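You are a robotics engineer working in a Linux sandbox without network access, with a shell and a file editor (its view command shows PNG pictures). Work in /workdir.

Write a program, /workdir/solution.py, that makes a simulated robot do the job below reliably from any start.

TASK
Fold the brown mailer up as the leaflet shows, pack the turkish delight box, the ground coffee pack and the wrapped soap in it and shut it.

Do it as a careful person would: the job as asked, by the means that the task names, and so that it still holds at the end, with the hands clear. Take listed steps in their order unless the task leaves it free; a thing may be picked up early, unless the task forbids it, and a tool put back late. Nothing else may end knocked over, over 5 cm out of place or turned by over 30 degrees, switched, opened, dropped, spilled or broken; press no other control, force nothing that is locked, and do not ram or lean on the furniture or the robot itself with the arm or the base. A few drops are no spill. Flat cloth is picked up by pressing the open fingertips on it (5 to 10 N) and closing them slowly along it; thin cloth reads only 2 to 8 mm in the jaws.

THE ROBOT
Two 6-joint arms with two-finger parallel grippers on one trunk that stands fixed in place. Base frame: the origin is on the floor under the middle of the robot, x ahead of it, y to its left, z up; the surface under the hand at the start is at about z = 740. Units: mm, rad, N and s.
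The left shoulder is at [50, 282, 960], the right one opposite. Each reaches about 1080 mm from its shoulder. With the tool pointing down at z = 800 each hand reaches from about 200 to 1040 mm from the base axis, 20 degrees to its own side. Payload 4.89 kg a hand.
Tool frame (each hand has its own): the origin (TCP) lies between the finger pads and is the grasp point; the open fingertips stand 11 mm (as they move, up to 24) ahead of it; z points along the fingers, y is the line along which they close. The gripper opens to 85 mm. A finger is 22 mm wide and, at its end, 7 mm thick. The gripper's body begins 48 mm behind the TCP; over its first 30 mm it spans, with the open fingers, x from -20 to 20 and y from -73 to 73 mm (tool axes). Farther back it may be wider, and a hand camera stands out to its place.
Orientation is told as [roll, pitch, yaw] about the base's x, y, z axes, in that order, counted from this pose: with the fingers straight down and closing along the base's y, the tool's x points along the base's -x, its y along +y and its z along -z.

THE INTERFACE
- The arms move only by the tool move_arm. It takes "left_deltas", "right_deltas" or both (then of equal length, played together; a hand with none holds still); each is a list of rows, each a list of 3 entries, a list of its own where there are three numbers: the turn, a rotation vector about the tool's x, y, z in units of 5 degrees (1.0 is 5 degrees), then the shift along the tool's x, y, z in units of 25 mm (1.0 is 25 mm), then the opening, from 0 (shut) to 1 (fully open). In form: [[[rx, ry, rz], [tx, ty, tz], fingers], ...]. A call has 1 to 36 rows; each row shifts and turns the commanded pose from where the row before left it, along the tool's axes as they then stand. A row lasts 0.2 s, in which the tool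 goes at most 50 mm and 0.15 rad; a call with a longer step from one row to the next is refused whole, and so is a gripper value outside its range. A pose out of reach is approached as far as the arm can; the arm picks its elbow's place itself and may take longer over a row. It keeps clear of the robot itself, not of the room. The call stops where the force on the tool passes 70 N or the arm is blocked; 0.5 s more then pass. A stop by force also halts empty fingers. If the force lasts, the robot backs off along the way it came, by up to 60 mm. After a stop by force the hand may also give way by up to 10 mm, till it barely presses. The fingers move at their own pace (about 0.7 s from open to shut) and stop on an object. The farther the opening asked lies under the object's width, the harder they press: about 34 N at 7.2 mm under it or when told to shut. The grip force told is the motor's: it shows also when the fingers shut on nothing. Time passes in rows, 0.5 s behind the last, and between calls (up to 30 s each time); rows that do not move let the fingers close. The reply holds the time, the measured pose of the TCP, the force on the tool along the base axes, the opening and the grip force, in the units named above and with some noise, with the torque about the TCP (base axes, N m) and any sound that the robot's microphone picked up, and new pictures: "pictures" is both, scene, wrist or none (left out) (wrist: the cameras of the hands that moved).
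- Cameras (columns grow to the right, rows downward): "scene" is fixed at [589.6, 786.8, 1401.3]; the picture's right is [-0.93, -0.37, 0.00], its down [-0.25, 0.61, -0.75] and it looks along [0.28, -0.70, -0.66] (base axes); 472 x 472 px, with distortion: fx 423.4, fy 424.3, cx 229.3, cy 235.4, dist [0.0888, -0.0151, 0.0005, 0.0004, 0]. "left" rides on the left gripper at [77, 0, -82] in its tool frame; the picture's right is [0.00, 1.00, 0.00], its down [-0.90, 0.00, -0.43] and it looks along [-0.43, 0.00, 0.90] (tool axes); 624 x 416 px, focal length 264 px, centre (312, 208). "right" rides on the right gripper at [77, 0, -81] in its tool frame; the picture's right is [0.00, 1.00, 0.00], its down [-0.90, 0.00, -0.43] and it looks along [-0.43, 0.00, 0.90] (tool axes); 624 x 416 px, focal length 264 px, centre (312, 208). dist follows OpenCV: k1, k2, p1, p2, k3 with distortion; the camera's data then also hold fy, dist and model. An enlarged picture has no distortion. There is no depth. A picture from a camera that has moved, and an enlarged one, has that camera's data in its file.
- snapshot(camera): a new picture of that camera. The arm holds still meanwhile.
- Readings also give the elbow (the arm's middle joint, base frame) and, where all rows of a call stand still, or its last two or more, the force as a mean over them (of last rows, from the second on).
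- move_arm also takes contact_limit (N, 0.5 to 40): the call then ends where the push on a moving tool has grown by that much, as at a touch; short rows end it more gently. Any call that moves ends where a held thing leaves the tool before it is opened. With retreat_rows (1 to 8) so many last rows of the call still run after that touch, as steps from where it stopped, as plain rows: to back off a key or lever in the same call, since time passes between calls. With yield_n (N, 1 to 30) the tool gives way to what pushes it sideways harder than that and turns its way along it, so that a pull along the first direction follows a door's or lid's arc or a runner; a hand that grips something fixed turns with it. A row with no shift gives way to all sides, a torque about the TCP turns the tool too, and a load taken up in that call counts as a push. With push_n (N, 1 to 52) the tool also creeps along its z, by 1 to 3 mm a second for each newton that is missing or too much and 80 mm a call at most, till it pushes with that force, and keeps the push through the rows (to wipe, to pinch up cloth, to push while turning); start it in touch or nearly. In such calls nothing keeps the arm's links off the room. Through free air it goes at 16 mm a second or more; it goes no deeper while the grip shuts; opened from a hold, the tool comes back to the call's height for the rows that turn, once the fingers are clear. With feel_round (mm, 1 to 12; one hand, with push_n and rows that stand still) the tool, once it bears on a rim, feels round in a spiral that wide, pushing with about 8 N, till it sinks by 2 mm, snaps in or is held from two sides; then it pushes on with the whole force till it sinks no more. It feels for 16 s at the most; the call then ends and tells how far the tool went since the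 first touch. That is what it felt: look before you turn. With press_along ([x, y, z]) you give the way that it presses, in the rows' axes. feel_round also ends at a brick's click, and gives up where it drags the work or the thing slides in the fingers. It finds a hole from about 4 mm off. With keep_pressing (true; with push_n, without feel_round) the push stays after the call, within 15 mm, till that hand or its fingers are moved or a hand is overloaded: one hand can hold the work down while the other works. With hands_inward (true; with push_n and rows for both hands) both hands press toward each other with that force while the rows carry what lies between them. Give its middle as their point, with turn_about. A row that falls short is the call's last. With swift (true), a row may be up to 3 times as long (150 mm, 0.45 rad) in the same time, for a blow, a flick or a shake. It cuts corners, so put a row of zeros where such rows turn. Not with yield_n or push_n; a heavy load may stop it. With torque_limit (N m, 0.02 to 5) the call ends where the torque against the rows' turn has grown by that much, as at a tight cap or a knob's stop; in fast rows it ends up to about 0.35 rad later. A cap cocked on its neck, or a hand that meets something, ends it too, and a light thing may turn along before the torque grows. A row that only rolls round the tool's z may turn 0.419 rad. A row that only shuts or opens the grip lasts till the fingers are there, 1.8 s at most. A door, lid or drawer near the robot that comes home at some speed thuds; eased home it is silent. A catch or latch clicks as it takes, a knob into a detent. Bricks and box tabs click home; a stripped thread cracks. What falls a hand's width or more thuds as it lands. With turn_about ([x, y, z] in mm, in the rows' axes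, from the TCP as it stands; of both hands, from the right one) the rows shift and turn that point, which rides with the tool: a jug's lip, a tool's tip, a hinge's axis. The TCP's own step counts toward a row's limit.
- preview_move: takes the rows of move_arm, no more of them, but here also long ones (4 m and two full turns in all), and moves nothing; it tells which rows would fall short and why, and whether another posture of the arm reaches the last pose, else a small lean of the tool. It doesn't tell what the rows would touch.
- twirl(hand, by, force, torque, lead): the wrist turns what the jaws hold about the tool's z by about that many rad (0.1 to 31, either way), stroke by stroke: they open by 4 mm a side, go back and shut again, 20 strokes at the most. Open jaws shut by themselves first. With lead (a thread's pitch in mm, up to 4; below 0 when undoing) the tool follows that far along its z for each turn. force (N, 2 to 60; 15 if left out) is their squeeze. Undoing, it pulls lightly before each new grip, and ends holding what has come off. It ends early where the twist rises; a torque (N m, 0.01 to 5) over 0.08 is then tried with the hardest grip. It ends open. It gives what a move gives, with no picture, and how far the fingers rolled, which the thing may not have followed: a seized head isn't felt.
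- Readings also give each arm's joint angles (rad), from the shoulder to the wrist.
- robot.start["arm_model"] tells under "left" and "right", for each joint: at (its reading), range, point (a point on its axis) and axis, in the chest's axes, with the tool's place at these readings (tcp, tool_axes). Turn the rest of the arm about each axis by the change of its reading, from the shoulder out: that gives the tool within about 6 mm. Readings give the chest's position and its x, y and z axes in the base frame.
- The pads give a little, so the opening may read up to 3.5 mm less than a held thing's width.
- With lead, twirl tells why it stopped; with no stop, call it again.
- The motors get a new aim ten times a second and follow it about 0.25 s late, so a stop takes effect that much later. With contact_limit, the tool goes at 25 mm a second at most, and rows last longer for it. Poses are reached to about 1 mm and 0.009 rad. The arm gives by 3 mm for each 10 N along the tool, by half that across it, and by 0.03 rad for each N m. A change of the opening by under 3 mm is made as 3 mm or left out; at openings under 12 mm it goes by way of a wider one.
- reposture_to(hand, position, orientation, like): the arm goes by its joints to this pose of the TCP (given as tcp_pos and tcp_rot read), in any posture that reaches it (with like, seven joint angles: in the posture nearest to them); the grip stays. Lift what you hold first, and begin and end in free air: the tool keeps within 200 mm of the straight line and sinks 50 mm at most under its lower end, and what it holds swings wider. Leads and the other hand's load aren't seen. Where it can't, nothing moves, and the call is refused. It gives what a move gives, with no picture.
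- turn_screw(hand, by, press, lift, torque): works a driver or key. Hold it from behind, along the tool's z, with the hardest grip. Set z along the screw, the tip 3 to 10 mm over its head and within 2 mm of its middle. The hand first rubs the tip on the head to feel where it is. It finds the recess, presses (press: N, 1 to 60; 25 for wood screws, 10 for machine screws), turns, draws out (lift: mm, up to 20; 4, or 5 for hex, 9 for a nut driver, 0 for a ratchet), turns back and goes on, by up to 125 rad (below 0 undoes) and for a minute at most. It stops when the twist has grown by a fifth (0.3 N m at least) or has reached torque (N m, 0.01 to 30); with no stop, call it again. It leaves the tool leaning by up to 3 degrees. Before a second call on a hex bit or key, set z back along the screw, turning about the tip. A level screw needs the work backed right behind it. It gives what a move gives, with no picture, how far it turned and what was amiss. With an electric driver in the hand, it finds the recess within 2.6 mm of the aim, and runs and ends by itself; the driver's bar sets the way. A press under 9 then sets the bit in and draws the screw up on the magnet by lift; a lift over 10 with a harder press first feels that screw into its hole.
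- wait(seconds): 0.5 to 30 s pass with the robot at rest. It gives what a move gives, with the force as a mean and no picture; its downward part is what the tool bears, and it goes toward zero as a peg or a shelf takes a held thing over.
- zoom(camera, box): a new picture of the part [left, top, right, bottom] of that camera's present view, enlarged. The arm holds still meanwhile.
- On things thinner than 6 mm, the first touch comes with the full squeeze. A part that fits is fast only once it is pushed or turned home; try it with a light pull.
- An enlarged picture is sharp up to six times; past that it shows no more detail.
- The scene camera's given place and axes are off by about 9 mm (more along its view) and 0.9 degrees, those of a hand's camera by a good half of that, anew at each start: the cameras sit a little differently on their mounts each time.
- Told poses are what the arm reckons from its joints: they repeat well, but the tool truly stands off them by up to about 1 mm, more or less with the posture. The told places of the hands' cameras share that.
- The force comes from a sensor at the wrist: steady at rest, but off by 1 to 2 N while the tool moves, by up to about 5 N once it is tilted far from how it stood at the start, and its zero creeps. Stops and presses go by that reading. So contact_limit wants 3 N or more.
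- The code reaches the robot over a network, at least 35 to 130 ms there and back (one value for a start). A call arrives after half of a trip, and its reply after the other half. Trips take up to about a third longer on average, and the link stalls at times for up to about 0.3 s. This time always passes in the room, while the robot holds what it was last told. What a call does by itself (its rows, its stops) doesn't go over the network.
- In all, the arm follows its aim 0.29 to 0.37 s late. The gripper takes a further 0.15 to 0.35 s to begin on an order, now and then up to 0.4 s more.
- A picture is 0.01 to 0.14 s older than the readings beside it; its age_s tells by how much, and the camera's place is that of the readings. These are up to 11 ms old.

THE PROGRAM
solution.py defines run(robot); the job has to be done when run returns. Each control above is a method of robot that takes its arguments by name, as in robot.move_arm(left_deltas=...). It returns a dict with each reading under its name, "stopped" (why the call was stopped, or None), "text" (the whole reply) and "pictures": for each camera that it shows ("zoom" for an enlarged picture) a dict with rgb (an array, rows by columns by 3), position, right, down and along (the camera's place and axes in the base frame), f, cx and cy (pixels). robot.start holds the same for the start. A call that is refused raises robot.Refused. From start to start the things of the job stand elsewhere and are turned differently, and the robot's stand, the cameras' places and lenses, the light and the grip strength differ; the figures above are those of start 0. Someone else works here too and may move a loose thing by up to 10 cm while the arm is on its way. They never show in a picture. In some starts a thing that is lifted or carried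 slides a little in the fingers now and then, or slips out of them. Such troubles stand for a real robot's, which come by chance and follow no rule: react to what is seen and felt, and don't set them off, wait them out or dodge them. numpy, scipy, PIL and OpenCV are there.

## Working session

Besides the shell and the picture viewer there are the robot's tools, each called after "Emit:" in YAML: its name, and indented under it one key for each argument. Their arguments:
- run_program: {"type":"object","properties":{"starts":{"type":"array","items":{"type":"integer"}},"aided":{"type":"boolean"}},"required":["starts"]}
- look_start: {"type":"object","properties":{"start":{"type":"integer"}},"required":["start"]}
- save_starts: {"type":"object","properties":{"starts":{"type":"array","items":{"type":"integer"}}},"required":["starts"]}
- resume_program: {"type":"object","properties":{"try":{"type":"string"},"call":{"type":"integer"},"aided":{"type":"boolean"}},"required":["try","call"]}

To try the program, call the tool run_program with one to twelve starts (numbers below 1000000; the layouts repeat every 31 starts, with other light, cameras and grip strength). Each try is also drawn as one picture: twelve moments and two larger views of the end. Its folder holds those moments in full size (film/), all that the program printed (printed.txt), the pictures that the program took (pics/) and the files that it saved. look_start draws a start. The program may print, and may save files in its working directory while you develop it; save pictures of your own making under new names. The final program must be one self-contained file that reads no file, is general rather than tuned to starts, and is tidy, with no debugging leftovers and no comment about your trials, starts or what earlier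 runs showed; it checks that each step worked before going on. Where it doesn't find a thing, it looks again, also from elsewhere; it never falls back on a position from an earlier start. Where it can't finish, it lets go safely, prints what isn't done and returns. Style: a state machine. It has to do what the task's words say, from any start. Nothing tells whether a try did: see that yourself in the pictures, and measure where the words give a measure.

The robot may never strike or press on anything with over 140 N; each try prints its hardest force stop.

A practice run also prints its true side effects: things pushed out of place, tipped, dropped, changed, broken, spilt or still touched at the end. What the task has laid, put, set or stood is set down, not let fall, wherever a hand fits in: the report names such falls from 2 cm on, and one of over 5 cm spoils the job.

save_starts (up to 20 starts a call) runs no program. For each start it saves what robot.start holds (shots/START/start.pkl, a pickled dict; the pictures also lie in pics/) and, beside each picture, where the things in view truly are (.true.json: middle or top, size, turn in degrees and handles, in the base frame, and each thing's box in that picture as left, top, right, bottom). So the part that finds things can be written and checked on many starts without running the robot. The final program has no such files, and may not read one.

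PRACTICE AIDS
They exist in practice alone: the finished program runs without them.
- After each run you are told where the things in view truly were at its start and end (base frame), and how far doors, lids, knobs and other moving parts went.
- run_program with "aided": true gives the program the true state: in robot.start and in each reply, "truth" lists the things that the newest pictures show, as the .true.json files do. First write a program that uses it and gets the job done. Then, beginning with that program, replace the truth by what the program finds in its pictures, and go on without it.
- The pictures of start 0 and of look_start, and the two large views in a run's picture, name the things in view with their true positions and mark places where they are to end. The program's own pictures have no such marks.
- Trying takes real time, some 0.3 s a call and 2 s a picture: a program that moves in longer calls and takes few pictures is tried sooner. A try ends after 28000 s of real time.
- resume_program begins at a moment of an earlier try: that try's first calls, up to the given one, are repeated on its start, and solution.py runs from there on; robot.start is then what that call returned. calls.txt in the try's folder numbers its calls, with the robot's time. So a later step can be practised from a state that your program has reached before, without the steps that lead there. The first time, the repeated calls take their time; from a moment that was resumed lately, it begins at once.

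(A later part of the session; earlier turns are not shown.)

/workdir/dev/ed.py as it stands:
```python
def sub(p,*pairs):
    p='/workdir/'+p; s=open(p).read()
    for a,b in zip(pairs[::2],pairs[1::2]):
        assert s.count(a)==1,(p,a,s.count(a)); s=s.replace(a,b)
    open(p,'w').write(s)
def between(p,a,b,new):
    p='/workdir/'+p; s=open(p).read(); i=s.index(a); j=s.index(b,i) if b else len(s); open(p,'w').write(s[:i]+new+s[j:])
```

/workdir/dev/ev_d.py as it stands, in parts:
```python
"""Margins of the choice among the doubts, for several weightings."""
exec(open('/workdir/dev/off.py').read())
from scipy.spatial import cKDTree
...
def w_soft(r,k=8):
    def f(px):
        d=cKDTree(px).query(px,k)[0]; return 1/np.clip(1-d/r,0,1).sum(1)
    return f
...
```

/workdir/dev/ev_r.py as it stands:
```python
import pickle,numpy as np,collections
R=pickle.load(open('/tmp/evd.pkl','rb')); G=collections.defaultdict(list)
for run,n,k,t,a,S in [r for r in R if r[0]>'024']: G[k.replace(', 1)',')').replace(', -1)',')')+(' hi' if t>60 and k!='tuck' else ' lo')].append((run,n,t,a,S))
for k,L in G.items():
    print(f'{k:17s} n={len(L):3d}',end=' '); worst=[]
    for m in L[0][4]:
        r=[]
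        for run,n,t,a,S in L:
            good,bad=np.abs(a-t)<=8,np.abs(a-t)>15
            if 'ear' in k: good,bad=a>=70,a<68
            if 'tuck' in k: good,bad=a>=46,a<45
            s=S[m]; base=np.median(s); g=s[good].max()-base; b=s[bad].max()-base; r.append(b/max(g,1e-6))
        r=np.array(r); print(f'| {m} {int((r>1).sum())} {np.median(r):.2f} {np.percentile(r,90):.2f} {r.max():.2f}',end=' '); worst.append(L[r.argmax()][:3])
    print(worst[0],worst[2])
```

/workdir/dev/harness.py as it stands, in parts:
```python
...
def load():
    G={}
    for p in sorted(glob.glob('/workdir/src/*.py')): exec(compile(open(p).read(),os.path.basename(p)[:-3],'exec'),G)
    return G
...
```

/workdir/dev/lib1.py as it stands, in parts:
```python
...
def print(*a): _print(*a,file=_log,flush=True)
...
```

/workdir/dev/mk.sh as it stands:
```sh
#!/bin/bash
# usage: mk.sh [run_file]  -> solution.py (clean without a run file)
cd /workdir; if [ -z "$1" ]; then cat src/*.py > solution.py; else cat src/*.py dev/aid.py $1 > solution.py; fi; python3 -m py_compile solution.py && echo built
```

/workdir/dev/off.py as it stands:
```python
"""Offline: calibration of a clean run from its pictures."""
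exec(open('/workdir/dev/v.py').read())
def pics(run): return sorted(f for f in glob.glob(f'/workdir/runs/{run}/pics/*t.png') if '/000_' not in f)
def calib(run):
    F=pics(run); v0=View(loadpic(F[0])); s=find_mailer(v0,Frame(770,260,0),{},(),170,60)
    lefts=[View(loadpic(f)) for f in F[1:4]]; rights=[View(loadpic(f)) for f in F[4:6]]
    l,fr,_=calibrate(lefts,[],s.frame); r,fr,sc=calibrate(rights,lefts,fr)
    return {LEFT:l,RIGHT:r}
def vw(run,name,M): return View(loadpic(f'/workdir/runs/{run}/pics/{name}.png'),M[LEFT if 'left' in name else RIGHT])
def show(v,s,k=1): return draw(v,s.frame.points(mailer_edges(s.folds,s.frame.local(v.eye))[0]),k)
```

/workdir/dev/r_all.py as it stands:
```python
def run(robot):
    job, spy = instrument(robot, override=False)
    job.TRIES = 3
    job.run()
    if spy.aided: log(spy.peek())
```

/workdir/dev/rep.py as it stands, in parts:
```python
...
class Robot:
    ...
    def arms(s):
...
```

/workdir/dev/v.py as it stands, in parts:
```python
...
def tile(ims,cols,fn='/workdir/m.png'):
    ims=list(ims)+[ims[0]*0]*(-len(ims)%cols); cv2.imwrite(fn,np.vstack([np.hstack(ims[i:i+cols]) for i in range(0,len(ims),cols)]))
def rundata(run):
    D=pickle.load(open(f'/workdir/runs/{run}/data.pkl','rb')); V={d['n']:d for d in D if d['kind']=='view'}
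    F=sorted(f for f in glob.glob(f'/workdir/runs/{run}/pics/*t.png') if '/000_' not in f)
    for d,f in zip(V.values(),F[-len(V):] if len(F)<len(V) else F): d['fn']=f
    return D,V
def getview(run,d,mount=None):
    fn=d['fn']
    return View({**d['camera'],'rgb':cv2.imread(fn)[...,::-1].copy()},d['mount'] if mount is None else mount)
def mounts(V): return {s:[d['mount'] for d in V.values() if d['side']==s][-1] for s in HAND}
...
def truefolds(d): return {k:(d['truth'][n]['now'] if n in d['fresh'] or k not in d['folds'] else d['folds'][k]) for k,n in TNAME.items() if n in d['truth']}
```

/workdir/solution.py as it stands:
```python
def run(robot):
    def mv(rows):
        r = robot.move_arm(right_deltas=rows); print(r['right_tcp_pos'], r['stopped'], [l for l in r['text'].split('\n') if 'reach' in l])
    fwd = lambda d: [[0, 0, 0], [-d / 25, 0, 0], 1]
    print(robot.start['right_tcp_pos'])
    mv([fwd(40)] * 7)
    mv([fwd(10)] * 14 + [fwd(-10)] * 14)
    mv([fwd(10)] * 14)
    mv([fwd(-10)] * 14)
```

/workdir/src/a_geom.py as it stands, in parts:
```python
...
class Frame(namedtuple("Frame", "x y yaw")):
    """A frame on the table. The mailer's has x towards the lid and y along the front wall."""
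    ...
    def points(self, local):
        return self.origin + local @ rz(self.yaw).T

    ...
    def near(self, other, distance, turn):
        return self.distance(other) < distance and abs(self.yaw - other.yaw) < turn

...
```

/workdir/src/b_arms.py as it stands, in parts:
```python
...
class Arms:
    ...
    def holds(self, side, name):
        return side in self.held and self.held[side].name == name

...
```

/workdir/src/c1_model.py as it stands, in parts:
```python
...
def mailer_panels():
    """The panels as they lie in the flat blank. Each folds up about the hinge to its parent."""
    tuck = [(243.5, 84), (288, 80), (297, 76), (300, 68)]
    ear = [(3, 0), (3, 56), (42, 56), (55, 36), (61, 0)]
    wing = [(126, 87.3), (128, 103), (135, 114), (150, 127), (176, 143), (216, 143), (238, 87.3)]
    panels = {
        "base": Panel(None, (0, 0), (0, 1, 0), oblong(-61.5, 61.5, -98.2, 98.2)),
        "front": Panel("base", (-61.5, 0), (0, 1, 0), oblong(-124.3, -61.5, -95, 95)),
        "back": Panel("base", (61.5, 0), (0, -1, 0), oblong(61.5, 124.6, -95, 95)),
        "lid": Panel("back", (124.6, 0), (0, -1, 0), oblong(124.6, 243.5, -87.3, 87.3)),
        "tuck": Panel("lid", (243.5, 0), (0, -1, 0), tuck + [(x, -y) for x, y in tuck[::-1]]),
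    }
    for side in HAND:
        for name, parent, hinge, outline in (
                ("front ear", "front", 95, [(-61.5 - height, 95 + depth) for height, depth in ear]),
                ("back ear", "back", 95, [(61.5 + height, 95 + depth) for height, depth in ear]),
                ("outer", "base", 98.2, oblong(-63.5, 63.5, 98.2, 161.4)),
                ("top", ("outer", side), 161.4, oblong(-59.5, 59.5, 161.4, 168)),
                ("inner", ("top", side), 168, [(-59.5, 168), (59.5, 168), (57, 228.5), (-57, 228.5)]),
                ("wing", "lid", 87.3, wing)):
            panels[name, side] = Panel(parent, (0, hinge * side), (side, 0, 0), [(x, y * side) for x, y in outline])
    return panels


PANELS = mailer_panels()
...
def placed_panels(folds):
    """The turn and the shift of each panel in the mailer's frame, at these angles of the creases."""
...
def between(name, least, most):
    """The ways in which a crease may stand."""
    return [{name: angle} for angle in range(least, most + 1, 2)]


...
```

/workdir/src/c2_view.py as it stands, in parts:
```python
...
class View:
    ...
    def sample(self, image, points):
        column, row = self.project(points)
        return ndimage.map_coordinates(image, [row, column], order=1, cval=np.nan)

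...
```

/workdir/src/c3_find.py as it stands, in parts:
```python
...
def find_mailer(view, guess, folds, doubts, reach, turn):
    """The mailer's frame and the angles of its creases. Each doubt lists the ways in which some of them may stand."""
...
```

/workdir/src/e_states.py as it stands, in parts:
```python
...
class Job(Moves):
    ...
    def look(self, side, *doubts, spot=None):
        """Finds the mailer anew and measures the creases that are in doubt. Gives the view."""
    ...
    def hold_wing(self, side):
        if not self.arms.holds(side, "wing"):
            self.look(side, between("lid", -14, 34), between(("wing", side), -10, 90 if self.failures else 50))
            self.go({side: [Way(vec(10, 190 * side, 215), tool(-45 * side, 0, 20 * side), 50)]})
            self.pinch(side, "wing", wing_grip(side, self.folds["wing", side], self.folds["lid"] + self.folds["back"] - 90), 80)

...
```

View /workdir/m.png

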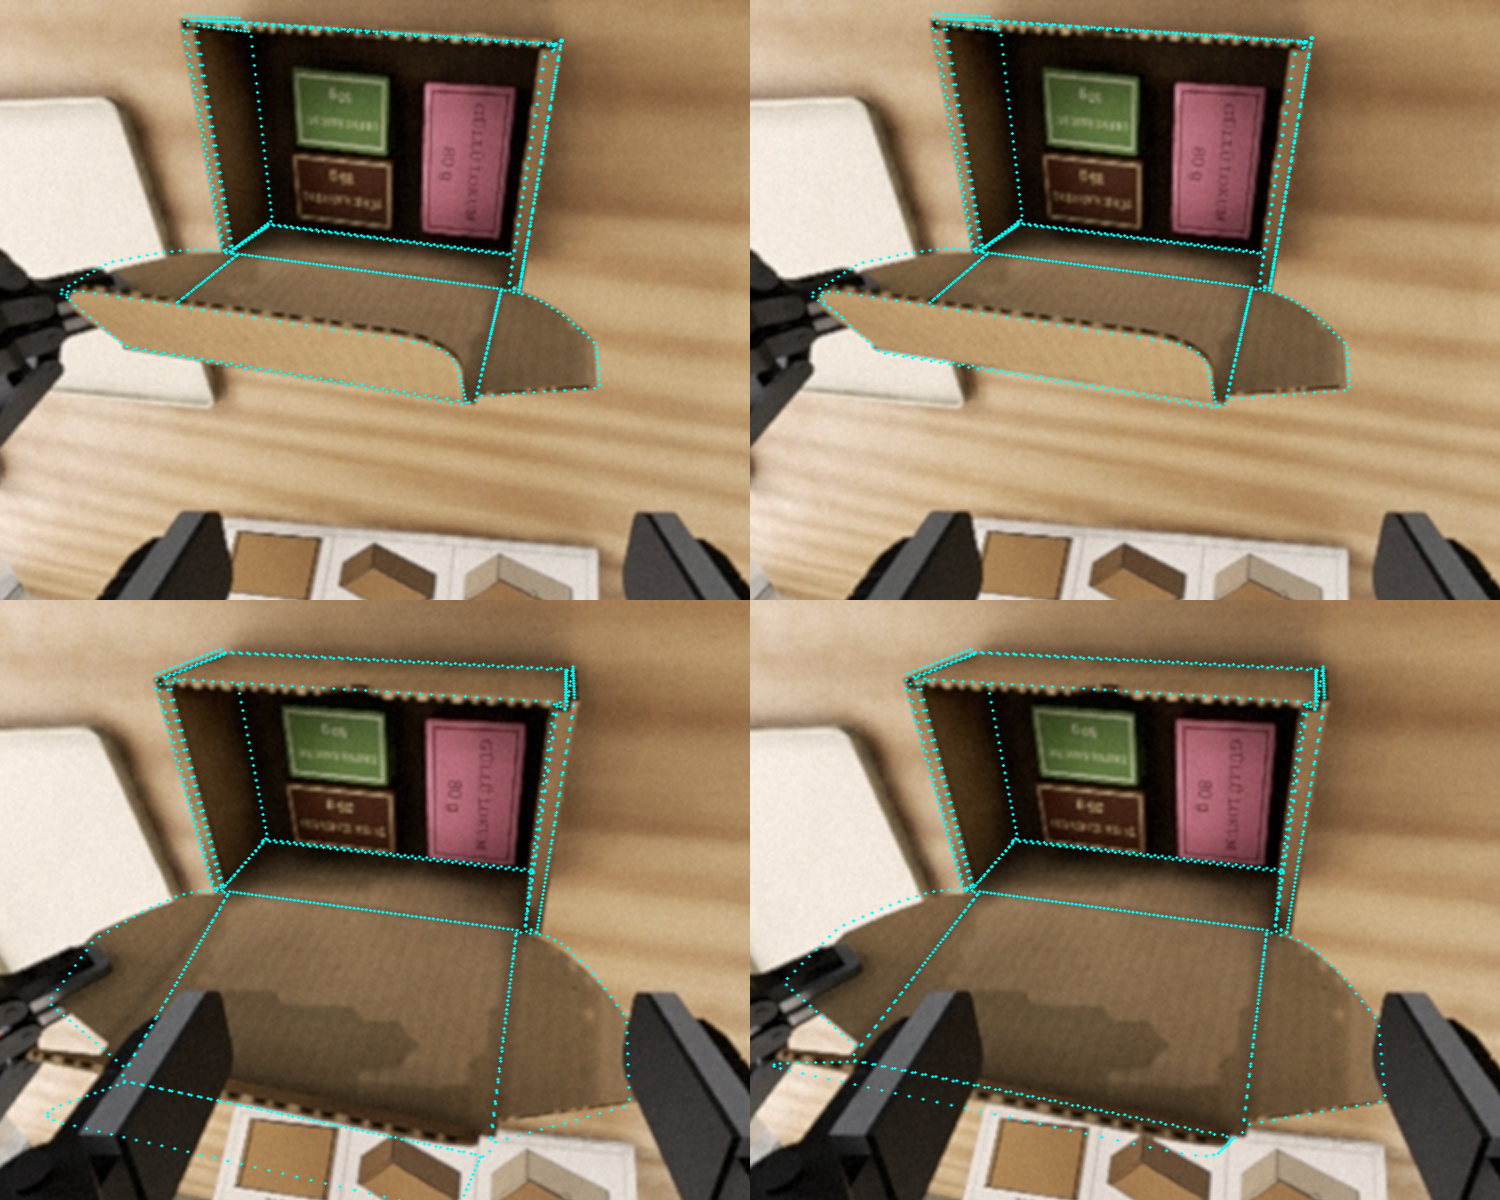

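```bash
cd /workdir && for f in runs/02[56]_start*/log.txt; do awk '/== crease_tuck/{p=1} p&&/SEE/{s=s" | "$(NF-1)" "$NF} p&&/push_tuck/{g=NR} p&&NR==g+1{t=$0} /enter_wings/{exit} END{n=split(t,a," "); o=""; for(i=1;i<=n;i++) if(a[i]~/LID|RLW|LLW|TF|BW|^\(/) o=o" "a[i]; print o, s}' $f; done | cut -c1-190
```

```text
 (640,134,-1.0) BW=89 RLW=8 TF=58  | RLW=-5/1 WRONG | -0.6] TF=57/58 | LLW=-6/1 WRONG
 (642,131,0.0) BW=90 RLW=7 TF=58  | LID=1/1 RLW=-4/1 | -0.2] TF=59/58 | LLW=-7/1 WRONG
 (642,136,-1.0) BW=90 LID=-3 RLW=8 TF=59  | RLW=-5/1 WRONG | ] TF=58/59 | LID=-2/-3 LLW=-4/1
 
 (643,201,-1.0) BW=90 LID=-3 RLW=7 TF=59  | RLW=-7/1 WRONG | ] TF=58/59 | LLW=-7/1 WRONG | LLW=-7/1 WRONG
 
 (643,131,-1.0) BW=90 RLW=7 TF=58  | LID=0/1 RLW=-5/1 | -0.1] TF=60/58 | LLW=-6/1 WRONG
 (694,132,0.0) BW=89 RLW=8 TF=58  | RLW=-5/1 WRONG | 0.4] TF=57/58 | LLW=-5/1 WRONG
 (690,149,0.0) BW=90 RLW=8 TF=59  | LID=3/1 RLW=-2/1 | 0.5] TF=60/59 | LID=-3/-2 LLW=-3/1
 (692,202,-0.9) BW=89 RLW=6 TF=59  | LID=0/1 RLW=-4/1 | -0.7] TF=58/59 | LLW=-5/1 WRONG | LLW=-5/1 WRONG
 (691,150,1.0) BW=90 RLW=8 TF=59  | LID=1/1 RLW=-3/1 | 0.7] TF=59/59 | LID=-3/-2 LLW=-4/1
 (692,150,-1.2) BW=90 RLW=6 TF=59  | RLW=-5/1 WRONG | -1.1] TF=58/59 | LLW=-5/1 WRONG
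 (700,151,-0.9) BW=90 RLW=7 TF=58  | LID=-0/1 RLW=-4/1 | -0.1] TF=57/58 | LLW=-6/1 WRONG
 (689,150,0.0) BW=90 RLW=7 TF=57  | LID=0/0 RLW=-4/1 | -0.3] TF=58/57 | LLW=-5/1 WRONG
 (693,151,-2.0) BW=90 RLW=6 TF=58  | RLW=-5/1 WRONG | -0.7] TF=59/58 | LID=-8/-2 LLW=7/1
 (687,232,1.0) BW=89 RLW=7 TF=60  | RLW=-5/1 WRONG | 1.1] TF=60/60 | LLW=-9/1 WRONG
 (693,151,-1.0) BW=90 RLW=7 TF=58  | LID=0/0 RLW=-4/1 | 0.2] TF=59/58 | LID=-3/-2 LLW=-4/1
 (687,149,1.8) BW=90 RLW=8 TF=58  | LID=1/1 RLW=-3/1 | 0.2] TF=58/58 | LLW=-6/1 WRONG
```

```bash
cd /workdir && cat > /tmp/wfit.py <<'P'
exec(open('/workdir/dev/off.py').read())
# mean rectified picture of the wings in the flat blank and with the lid upright
acc={}
X,Y=np.meshgrid(np.arange(115,250,0.25),np.arange(80,155,0.25))
for p in sorted(glob.glob('/workdir/runs/026*/data.pkl'))+sorted(glob.glob('/workdir/runs/025*/data.pkl')):
    run=p.split('/')[-2]; D,V=rundata(run); M=mounts(V)
    for d in D:
        if d['kind']!='mailer' or 'fn' not in V[d['n']] or d['reach']>50: continue
        vd=V[d['n']]; v=getview(run,vd,M[vd['side']]); tf=truefolds(vd)
        kind='flat' if abs(tf['back'])<1 else 'up' if tf.get('tuck',0)<5 and abs(tf['lid'])<3 and ('outer',1) in d['folds'] and ('outer',-1) in d['folds'] else None
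        if not kind: continue
        fr=Frame(*d['got'][0]); side=vd['side']
        if not fr.near(Frame(*vd['frame']),4,2): continue
        turn,shift=placed_panels(tf)['wing',side]
        P=np.c_[X.ravel(),side*Y.ravel(),np.full(X.size,1.5)]@turn.T+shift
        g=np.log(v.rgb.astype(np.float32).mean(2)+10); im=v.sample(g,fr.points(P)).reshape(X.shape)
        if np.isnan(im).any(): continue
        e=np.hypot(*np.gradient(cv2.GaussianBlur(im,(0,0),2))); acc.setdefault(kind,[]).append(e/(e+0.004))
ims=[]
for k,L in acc.items():
    m=np.mean(L,0); im=cv2.cvtColor((m/m.max()*255).astype(np.uint8),cv2.COLOR_GRAY2BGR); im=cv2.resize(im,None,fx=2,fy=2)
    o=np.array(PANELS['wing',1].outline); cv2.polylines(im,[np.round((o-(115,80))*8).astype(np.int32)],True,(0,255,0),1)
    for x in range(120,250,10):
        for y in range(80,155,10): cv2.circle(im,((x-115)*8,(y-80)*8),1,(0,0,255),-1)
    cv2.putText(im,f'{k} {len(L)}',(4,18),0,0.6,(255,0,255),2); ims.append(im)
tile(ims,1)
P
python3 /tmp/wfit.py
```

```text
(no output)
```

View /workdir/m.png

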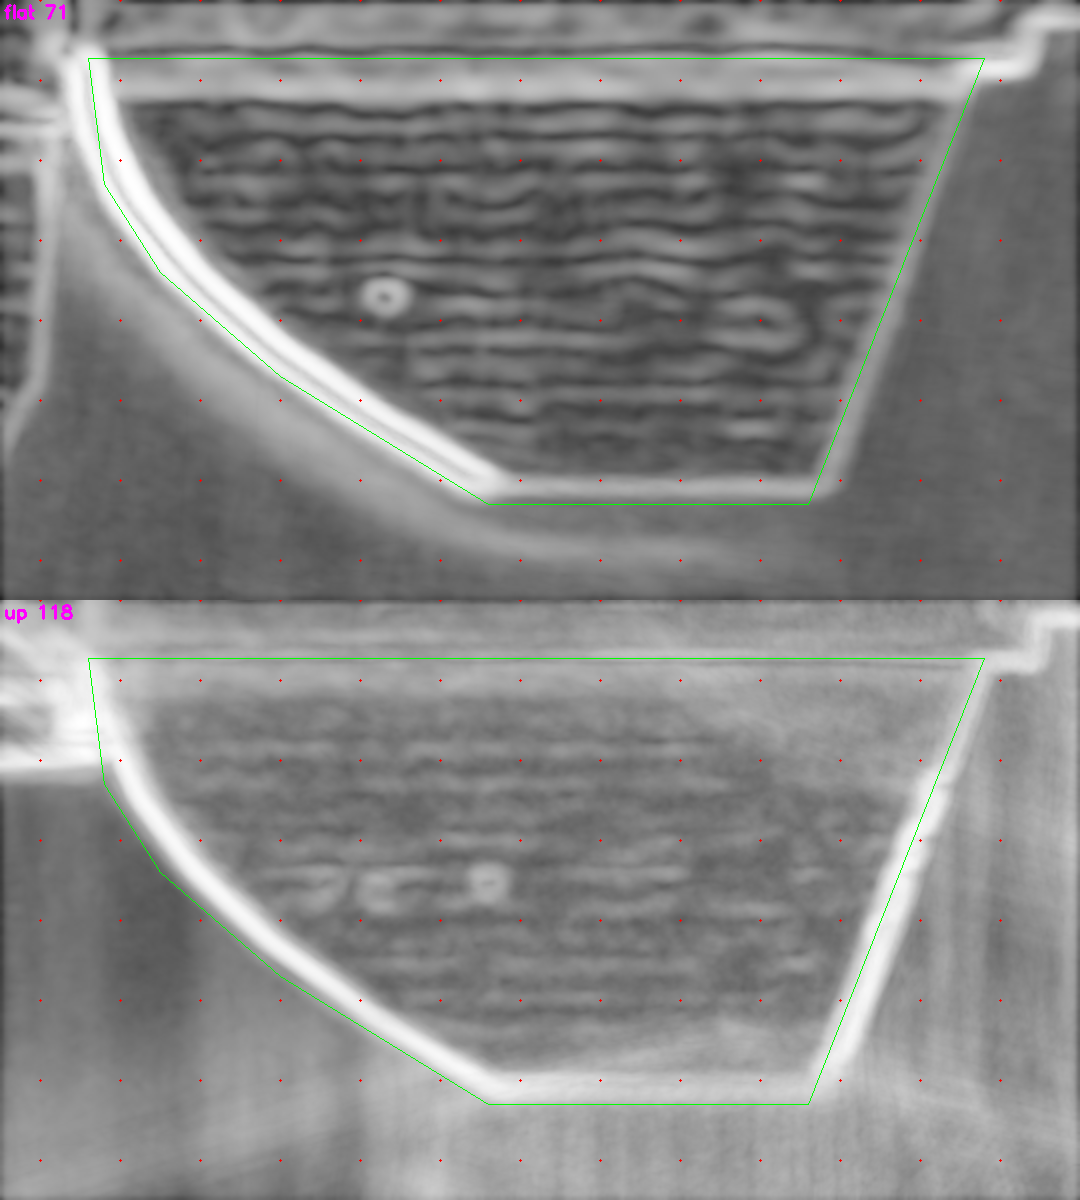

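```bash
cd /workdir && python3 - <<'P'
exec(open('dev/ed.py').read())
sub('src/c1_model.py','[(126, 87.3), (128, 103), (135, 114), (150, 127), (176, 143), (216, 143), (238, 87.3)]','[(127, 87.3), (129.5, 99), (135, 108.5), (144, 118), (156.5, 128), (177, 141), (218.5, 141), (238, 87.3)]')
P
cat > /tmp/bfit.py <<'P'
exec(open('/workdir/dev/off.py').read())
k=3.4; X,Y=np.meshgrid(np.arange(-135,310,1/k),np.arange(-10,240,1/k)); S=np.zeros(X.shape); N=np.zeros(X.shape)
for p in sorted(glob.glob('/workdir/runs/026*/data.pkl'))+sorted(glob.glob('/workdir/runs/025*/data.pkl')):
    run=p.split('/')[-2]; D,V=rundata(run); M=mounts(V)
    for d in D:
        if d['kind']!='mailer' or 'fn' not in V[d['n']] or d['reach']>50: continue
        vd=V[d['n']]; tf=truefolds(vd)
        if abs(tf['back'])>1: continue
        v=getview(run,vd,M[vd['side']]); fr=Frame(*d['got'][0]); side=vd['side']
        if not fr.near(Frame(*vd['frame']),4,2): continue
        P=np.c_[X.ravel(),side*Y.ravel(),np.full(X.size,3)]
        g=np.log(v.rgb.astype(np.float32).mean(2)+10); im=v.sample(g,fr.points(P)).reshape(X.shape)
        e=np.hypot(*np.gradient(cv2.GaussianBlur(im,(0,0),2))); ok=~np.isnan(e); S[ok]+=(e/(e+0.004))[ok]; N+=ok
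m=S/np.maximum(N,1); im=cv2.cvtColor((m/m.max()*255).astype(np.uint8),cv2.COLOR_GRAY2BGR)
for n,pn in PANELS.items(): cv2.polylines(im,[np.round((np.array(pn.outline)-(-135,-10))*k*16).astype(np.int32)],True,(0,200,0),1,cv2.LINE_AA,4)
cv2.imwrite('/workdir/m.png',im)
P
python3 /tmp/bfit.py
```

```text
(no output)
```

View /workdir/m.png

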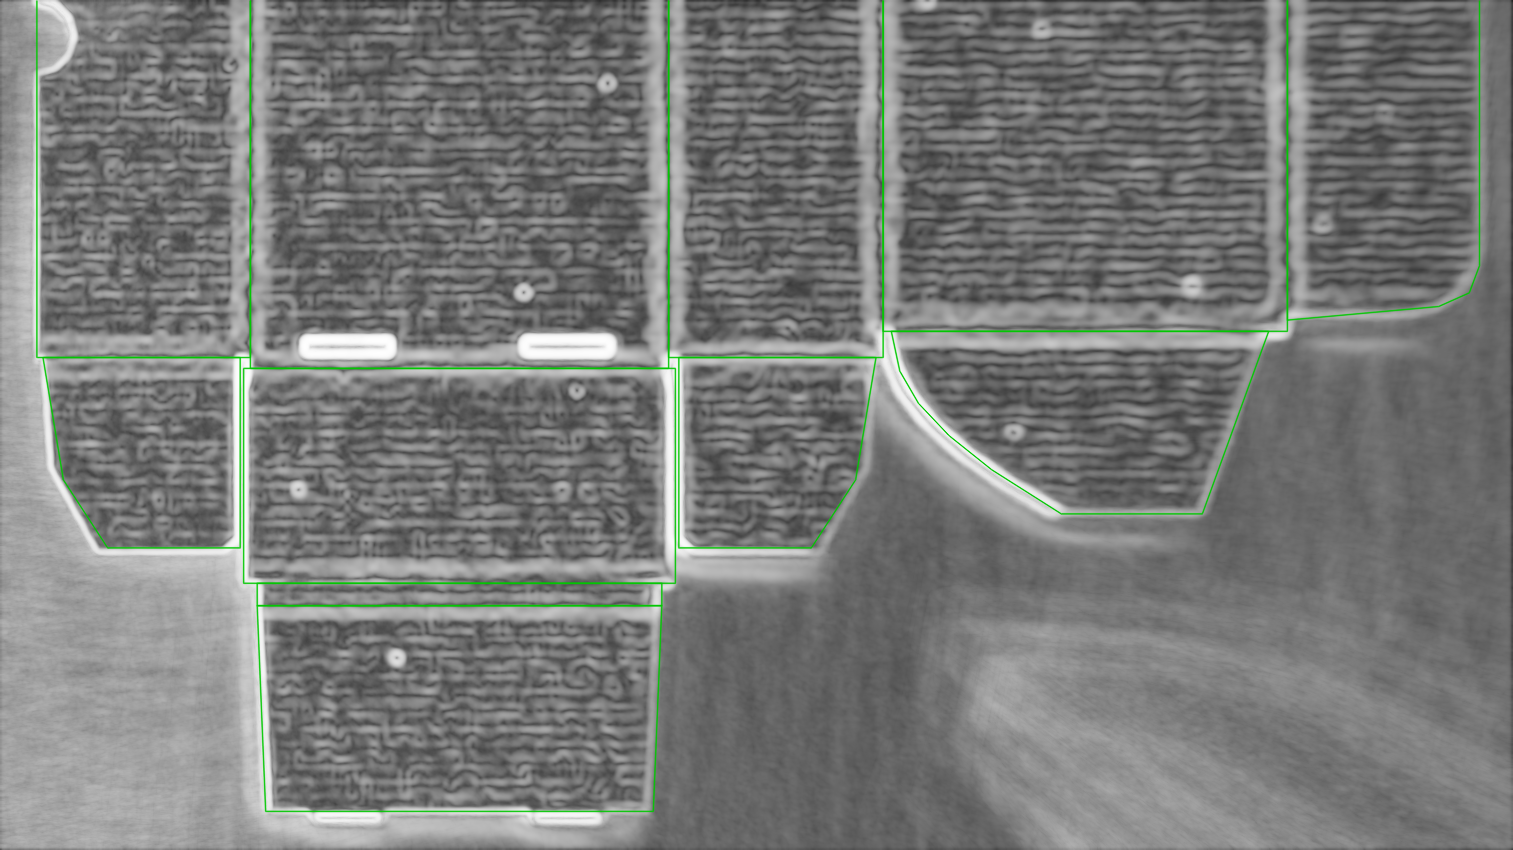

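```bash
cd /workdir && python3 - <<'P'
exec(open('dev/ed.py').read())
sub('src/c1_model.py','[(3, 0), (3, 56), (42, 56), (55, 36), (61, 0)]','[(3, 0), (3, 57), (44, 57), (57.5, 32), (61, 0)]')
sub('src/e_states.py','''            self.look(side, between("lid", -14, 34), between(("wing", side), -10, 90 if self.failures else 50))
''','''            lid = [{"lid": self.folds["lid"]}] if self.arms.holds(-side, "wing") else between("lid", -14, 34)
            self.look(side, lid, between(("wing", side), -10, 90 if self.failures else 50))
''')
s=open('dev/ev_d.py').read()
import re
s=re.sub(r"W=\{.*\n","W={'plain':w_plain,'s9^.6':lambda p:w_soft(9,12)(p)**.6,'soft9':w_soft(9,12)}\n",s).replace('02[3-6]','02[4-6]')
open('dev/ev_d.py','w').write(s)
P
cd dev; OMP_NUM_THREADS=1 OPENBLAS_NUM_THREADS=1 python3 ev_d.py; python3 ev_r.py | cut -c1-170; python3 - <<'P'
exec(open('off.py').read())
R=pickle.load(open('/tmp/evd.pkl','rb'))
for key in ('wing','lid','front ear','back ear','tuck'):
    print(key,[int(round(a[S['s9^.6'].argmax()]-t)) for run,n,k,t,a,S in R if key in k])
run='031_start35'; M=calib(run)
for n in ('243_left','254_right','263_right','272_right','280_right'):
    v=vw(run,n,M); side=LEFT if 'left' in n else RIGHT
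    folds={'back':89,'front':90,'tuck':58,('wing',-1):8,**{(k,s):90 for k in('front ear','back ear','outer','top','inner') for s in HAND}}
    s=find_mailer(v,Frame(700,175,0),folds,(between('lid',-14,34),between(('wing',side),-10,90)),30,10); print(n,vec(*s.frame),round(s.folds['lid']),round(s.folds['wing',side]),round(s.score,3))
P
```

```text
207
back lo           n= 23 | plain 0 0.13 0.21 0.26 | s9^.6 0 0.19 0.24 0.33 | soft9 0 0.24 0.28 0.39 ('025_start12', 57, 27.0) ('025_start12', 57, 27.0)
back hi           n= 69 | plain 0 -0.29 0.11 0.17 | s9^.6 0 -0.19 0.13 0.21 | soft9 0 -0.11 0.14 0.22 ('024_start18', 76, 93.3) ('024_start18', 76, 93.3)
front hi          n= 23 | plain 0 0.23 0.37 0.52 | s9^.6 0 0.26 0.32 0.35 | soft9 0 0.30 0.39 0.42 ('026_start26', 112, 93.0) ('024_start14', 105, 92.3)
('front ear') hi  n= 46 | plain 0 0.48 0.56 0.67 | s9^.6 0 0.37 0.46 0.63 | soft9 0 0.32 0.40 0.63 ('026_start19', 158, 85.5) ('024_start14', 135, 84.8)
('back ear') hi   n= 46 | plain 0 0.52 0.81 0.91 | s9^.6 0 0.33 0.48 0.55 | soft9 0 0.32 0.40 0.45 ('026_start18', 144, np.float64(90.59421940009089)) ('026_start24', 144
lid lo            n= 47 | plain 0 0.12 0.25 0.69 | s9^.6 0 0.04 0.10 0.46 | soft9 0 0.02 0.13 0.63 ('025_start19', 430, 21.7) ('025_start19', 433, 21.7)
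('wing') lo       n= 44 | plain 2 0.55 0.86 1.09 | s9^.6 0 0.21 0.34 0.45 | soft9 0 0.14 0.23 0.33 ('026_start18', 351, 1.2) ('025_start16', 354, 1.2)
tuck lo           n= 22 | plain 0 0.55 0.75 0.81 | s9^.6 0 0.50 0.73 0.82 | soft9 0 0.56 0.79 0.86 ('026_start27', 363, 58.2) ('025_start16', 371, 58.3)
lid hi            n= 21 | plain 0 0.44 0.53 0.67 | s9^.6 0 0.59 0.68 0.70 | soft9 2 0.75 0.96 1.06 ('024_start8', 406, 91.0) ('026_start28', 396, 91.0)
('wing') hi       n=  2 | plain 0 0.40 0.42 0.43 | s9^.6 0 0.73 0.78 0.79 | soft9 0 0.74 0.78 0.79 ('025_start19', 447, 79.0) ('025_start19', 433, 79.0)
('outer') lo      n=  2 | plain 0 0.61 0.69 0.71 | s9^.6 0 0.51 0.62 0.65 | soft9 0 0.45 0.58 0.61 ('026_start19', 221, np.float64(5.8752034473431864)) ('026_start19', 22
wing [1, 1, -1, 1, -1, -1, 1, -3, 3, -5, -1, 3, -1, -1, 1, -3, -1, 1, -3, -3, -1, -3, -1, -3, -1, -1, 1, 1, -1, -1, -1, 1, 1, -1, -1, -1, 1, -1, -1, -3, -1, -3, 1, -1, 1, -3]
lid [-1, 0, 1, -1, 0, -1, -1, 0, 3, -1, 1, -1, 0, 2, 1, -1, -2, -1, 1, 0, 1, -1, 2, 0, 1, 1, 1, -1, 1, -2, 2, 2, -1, 0, -1, -1, 0, 0, 3, 0, 0, -1, 0, -1, -1, 0, 2, -1, 0, 1, -1, 0, -1, 0, 0, 0, -1, 2, 2, -1, 0, 1, 0, -2, -1, -1, 2, 2]
front ear [1, 1, 1, 1, 0, 0, -1, 1, 0, 0, -2, 1, 0, -1, -1, 1, -2, 0, -1, 1, -1, 1, 0, 1, -1, 1, -2, 0, 0, 1, -1, 2, -1, 2, 1, 1, 1, 1, 0, 0, -2, 1, -1, 0, 0, 0]
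back ear [2, -9, 4, -9, 2, -9, 2, -9, 2, -7, 1, -7, 4, -9, 4, -11, 3, -9, 2, -7, 3, -7, 2, 2, 3, -7, -2, -9, 3, -1, 2, -3, 3, -9, 3, -9, 2, -7, 3, -7, 3, -7, -2, -9, 3, -9]
tuck [-1, 0, 2, -2, 2, -2, 0, 2, -1, -1, 2, -2, 1, 1, 1, -1, 0, 1, 2, 0, 2, 0]
243_left [696.5 171.1  -3.2] -3 1 0.112
254_right [698.4 173.9  -5.6] -2 0 0.125
263_right [699.6 173.7  -5.2] 0 0 0.135
272_right [699.8 174.1  -5.1] 1 1 0.138
280_right [699.7 174.   -5.1] 0 1 0.134
```

```bash
cd /workdir && dev/mk.sh dev/r_all.py && sed -i 's/    job.TRIES = 3/    job.TRIES = 5/' dev/r_all.py && dev/mk.sh dev/r_all.py
```

```text
built
built
```

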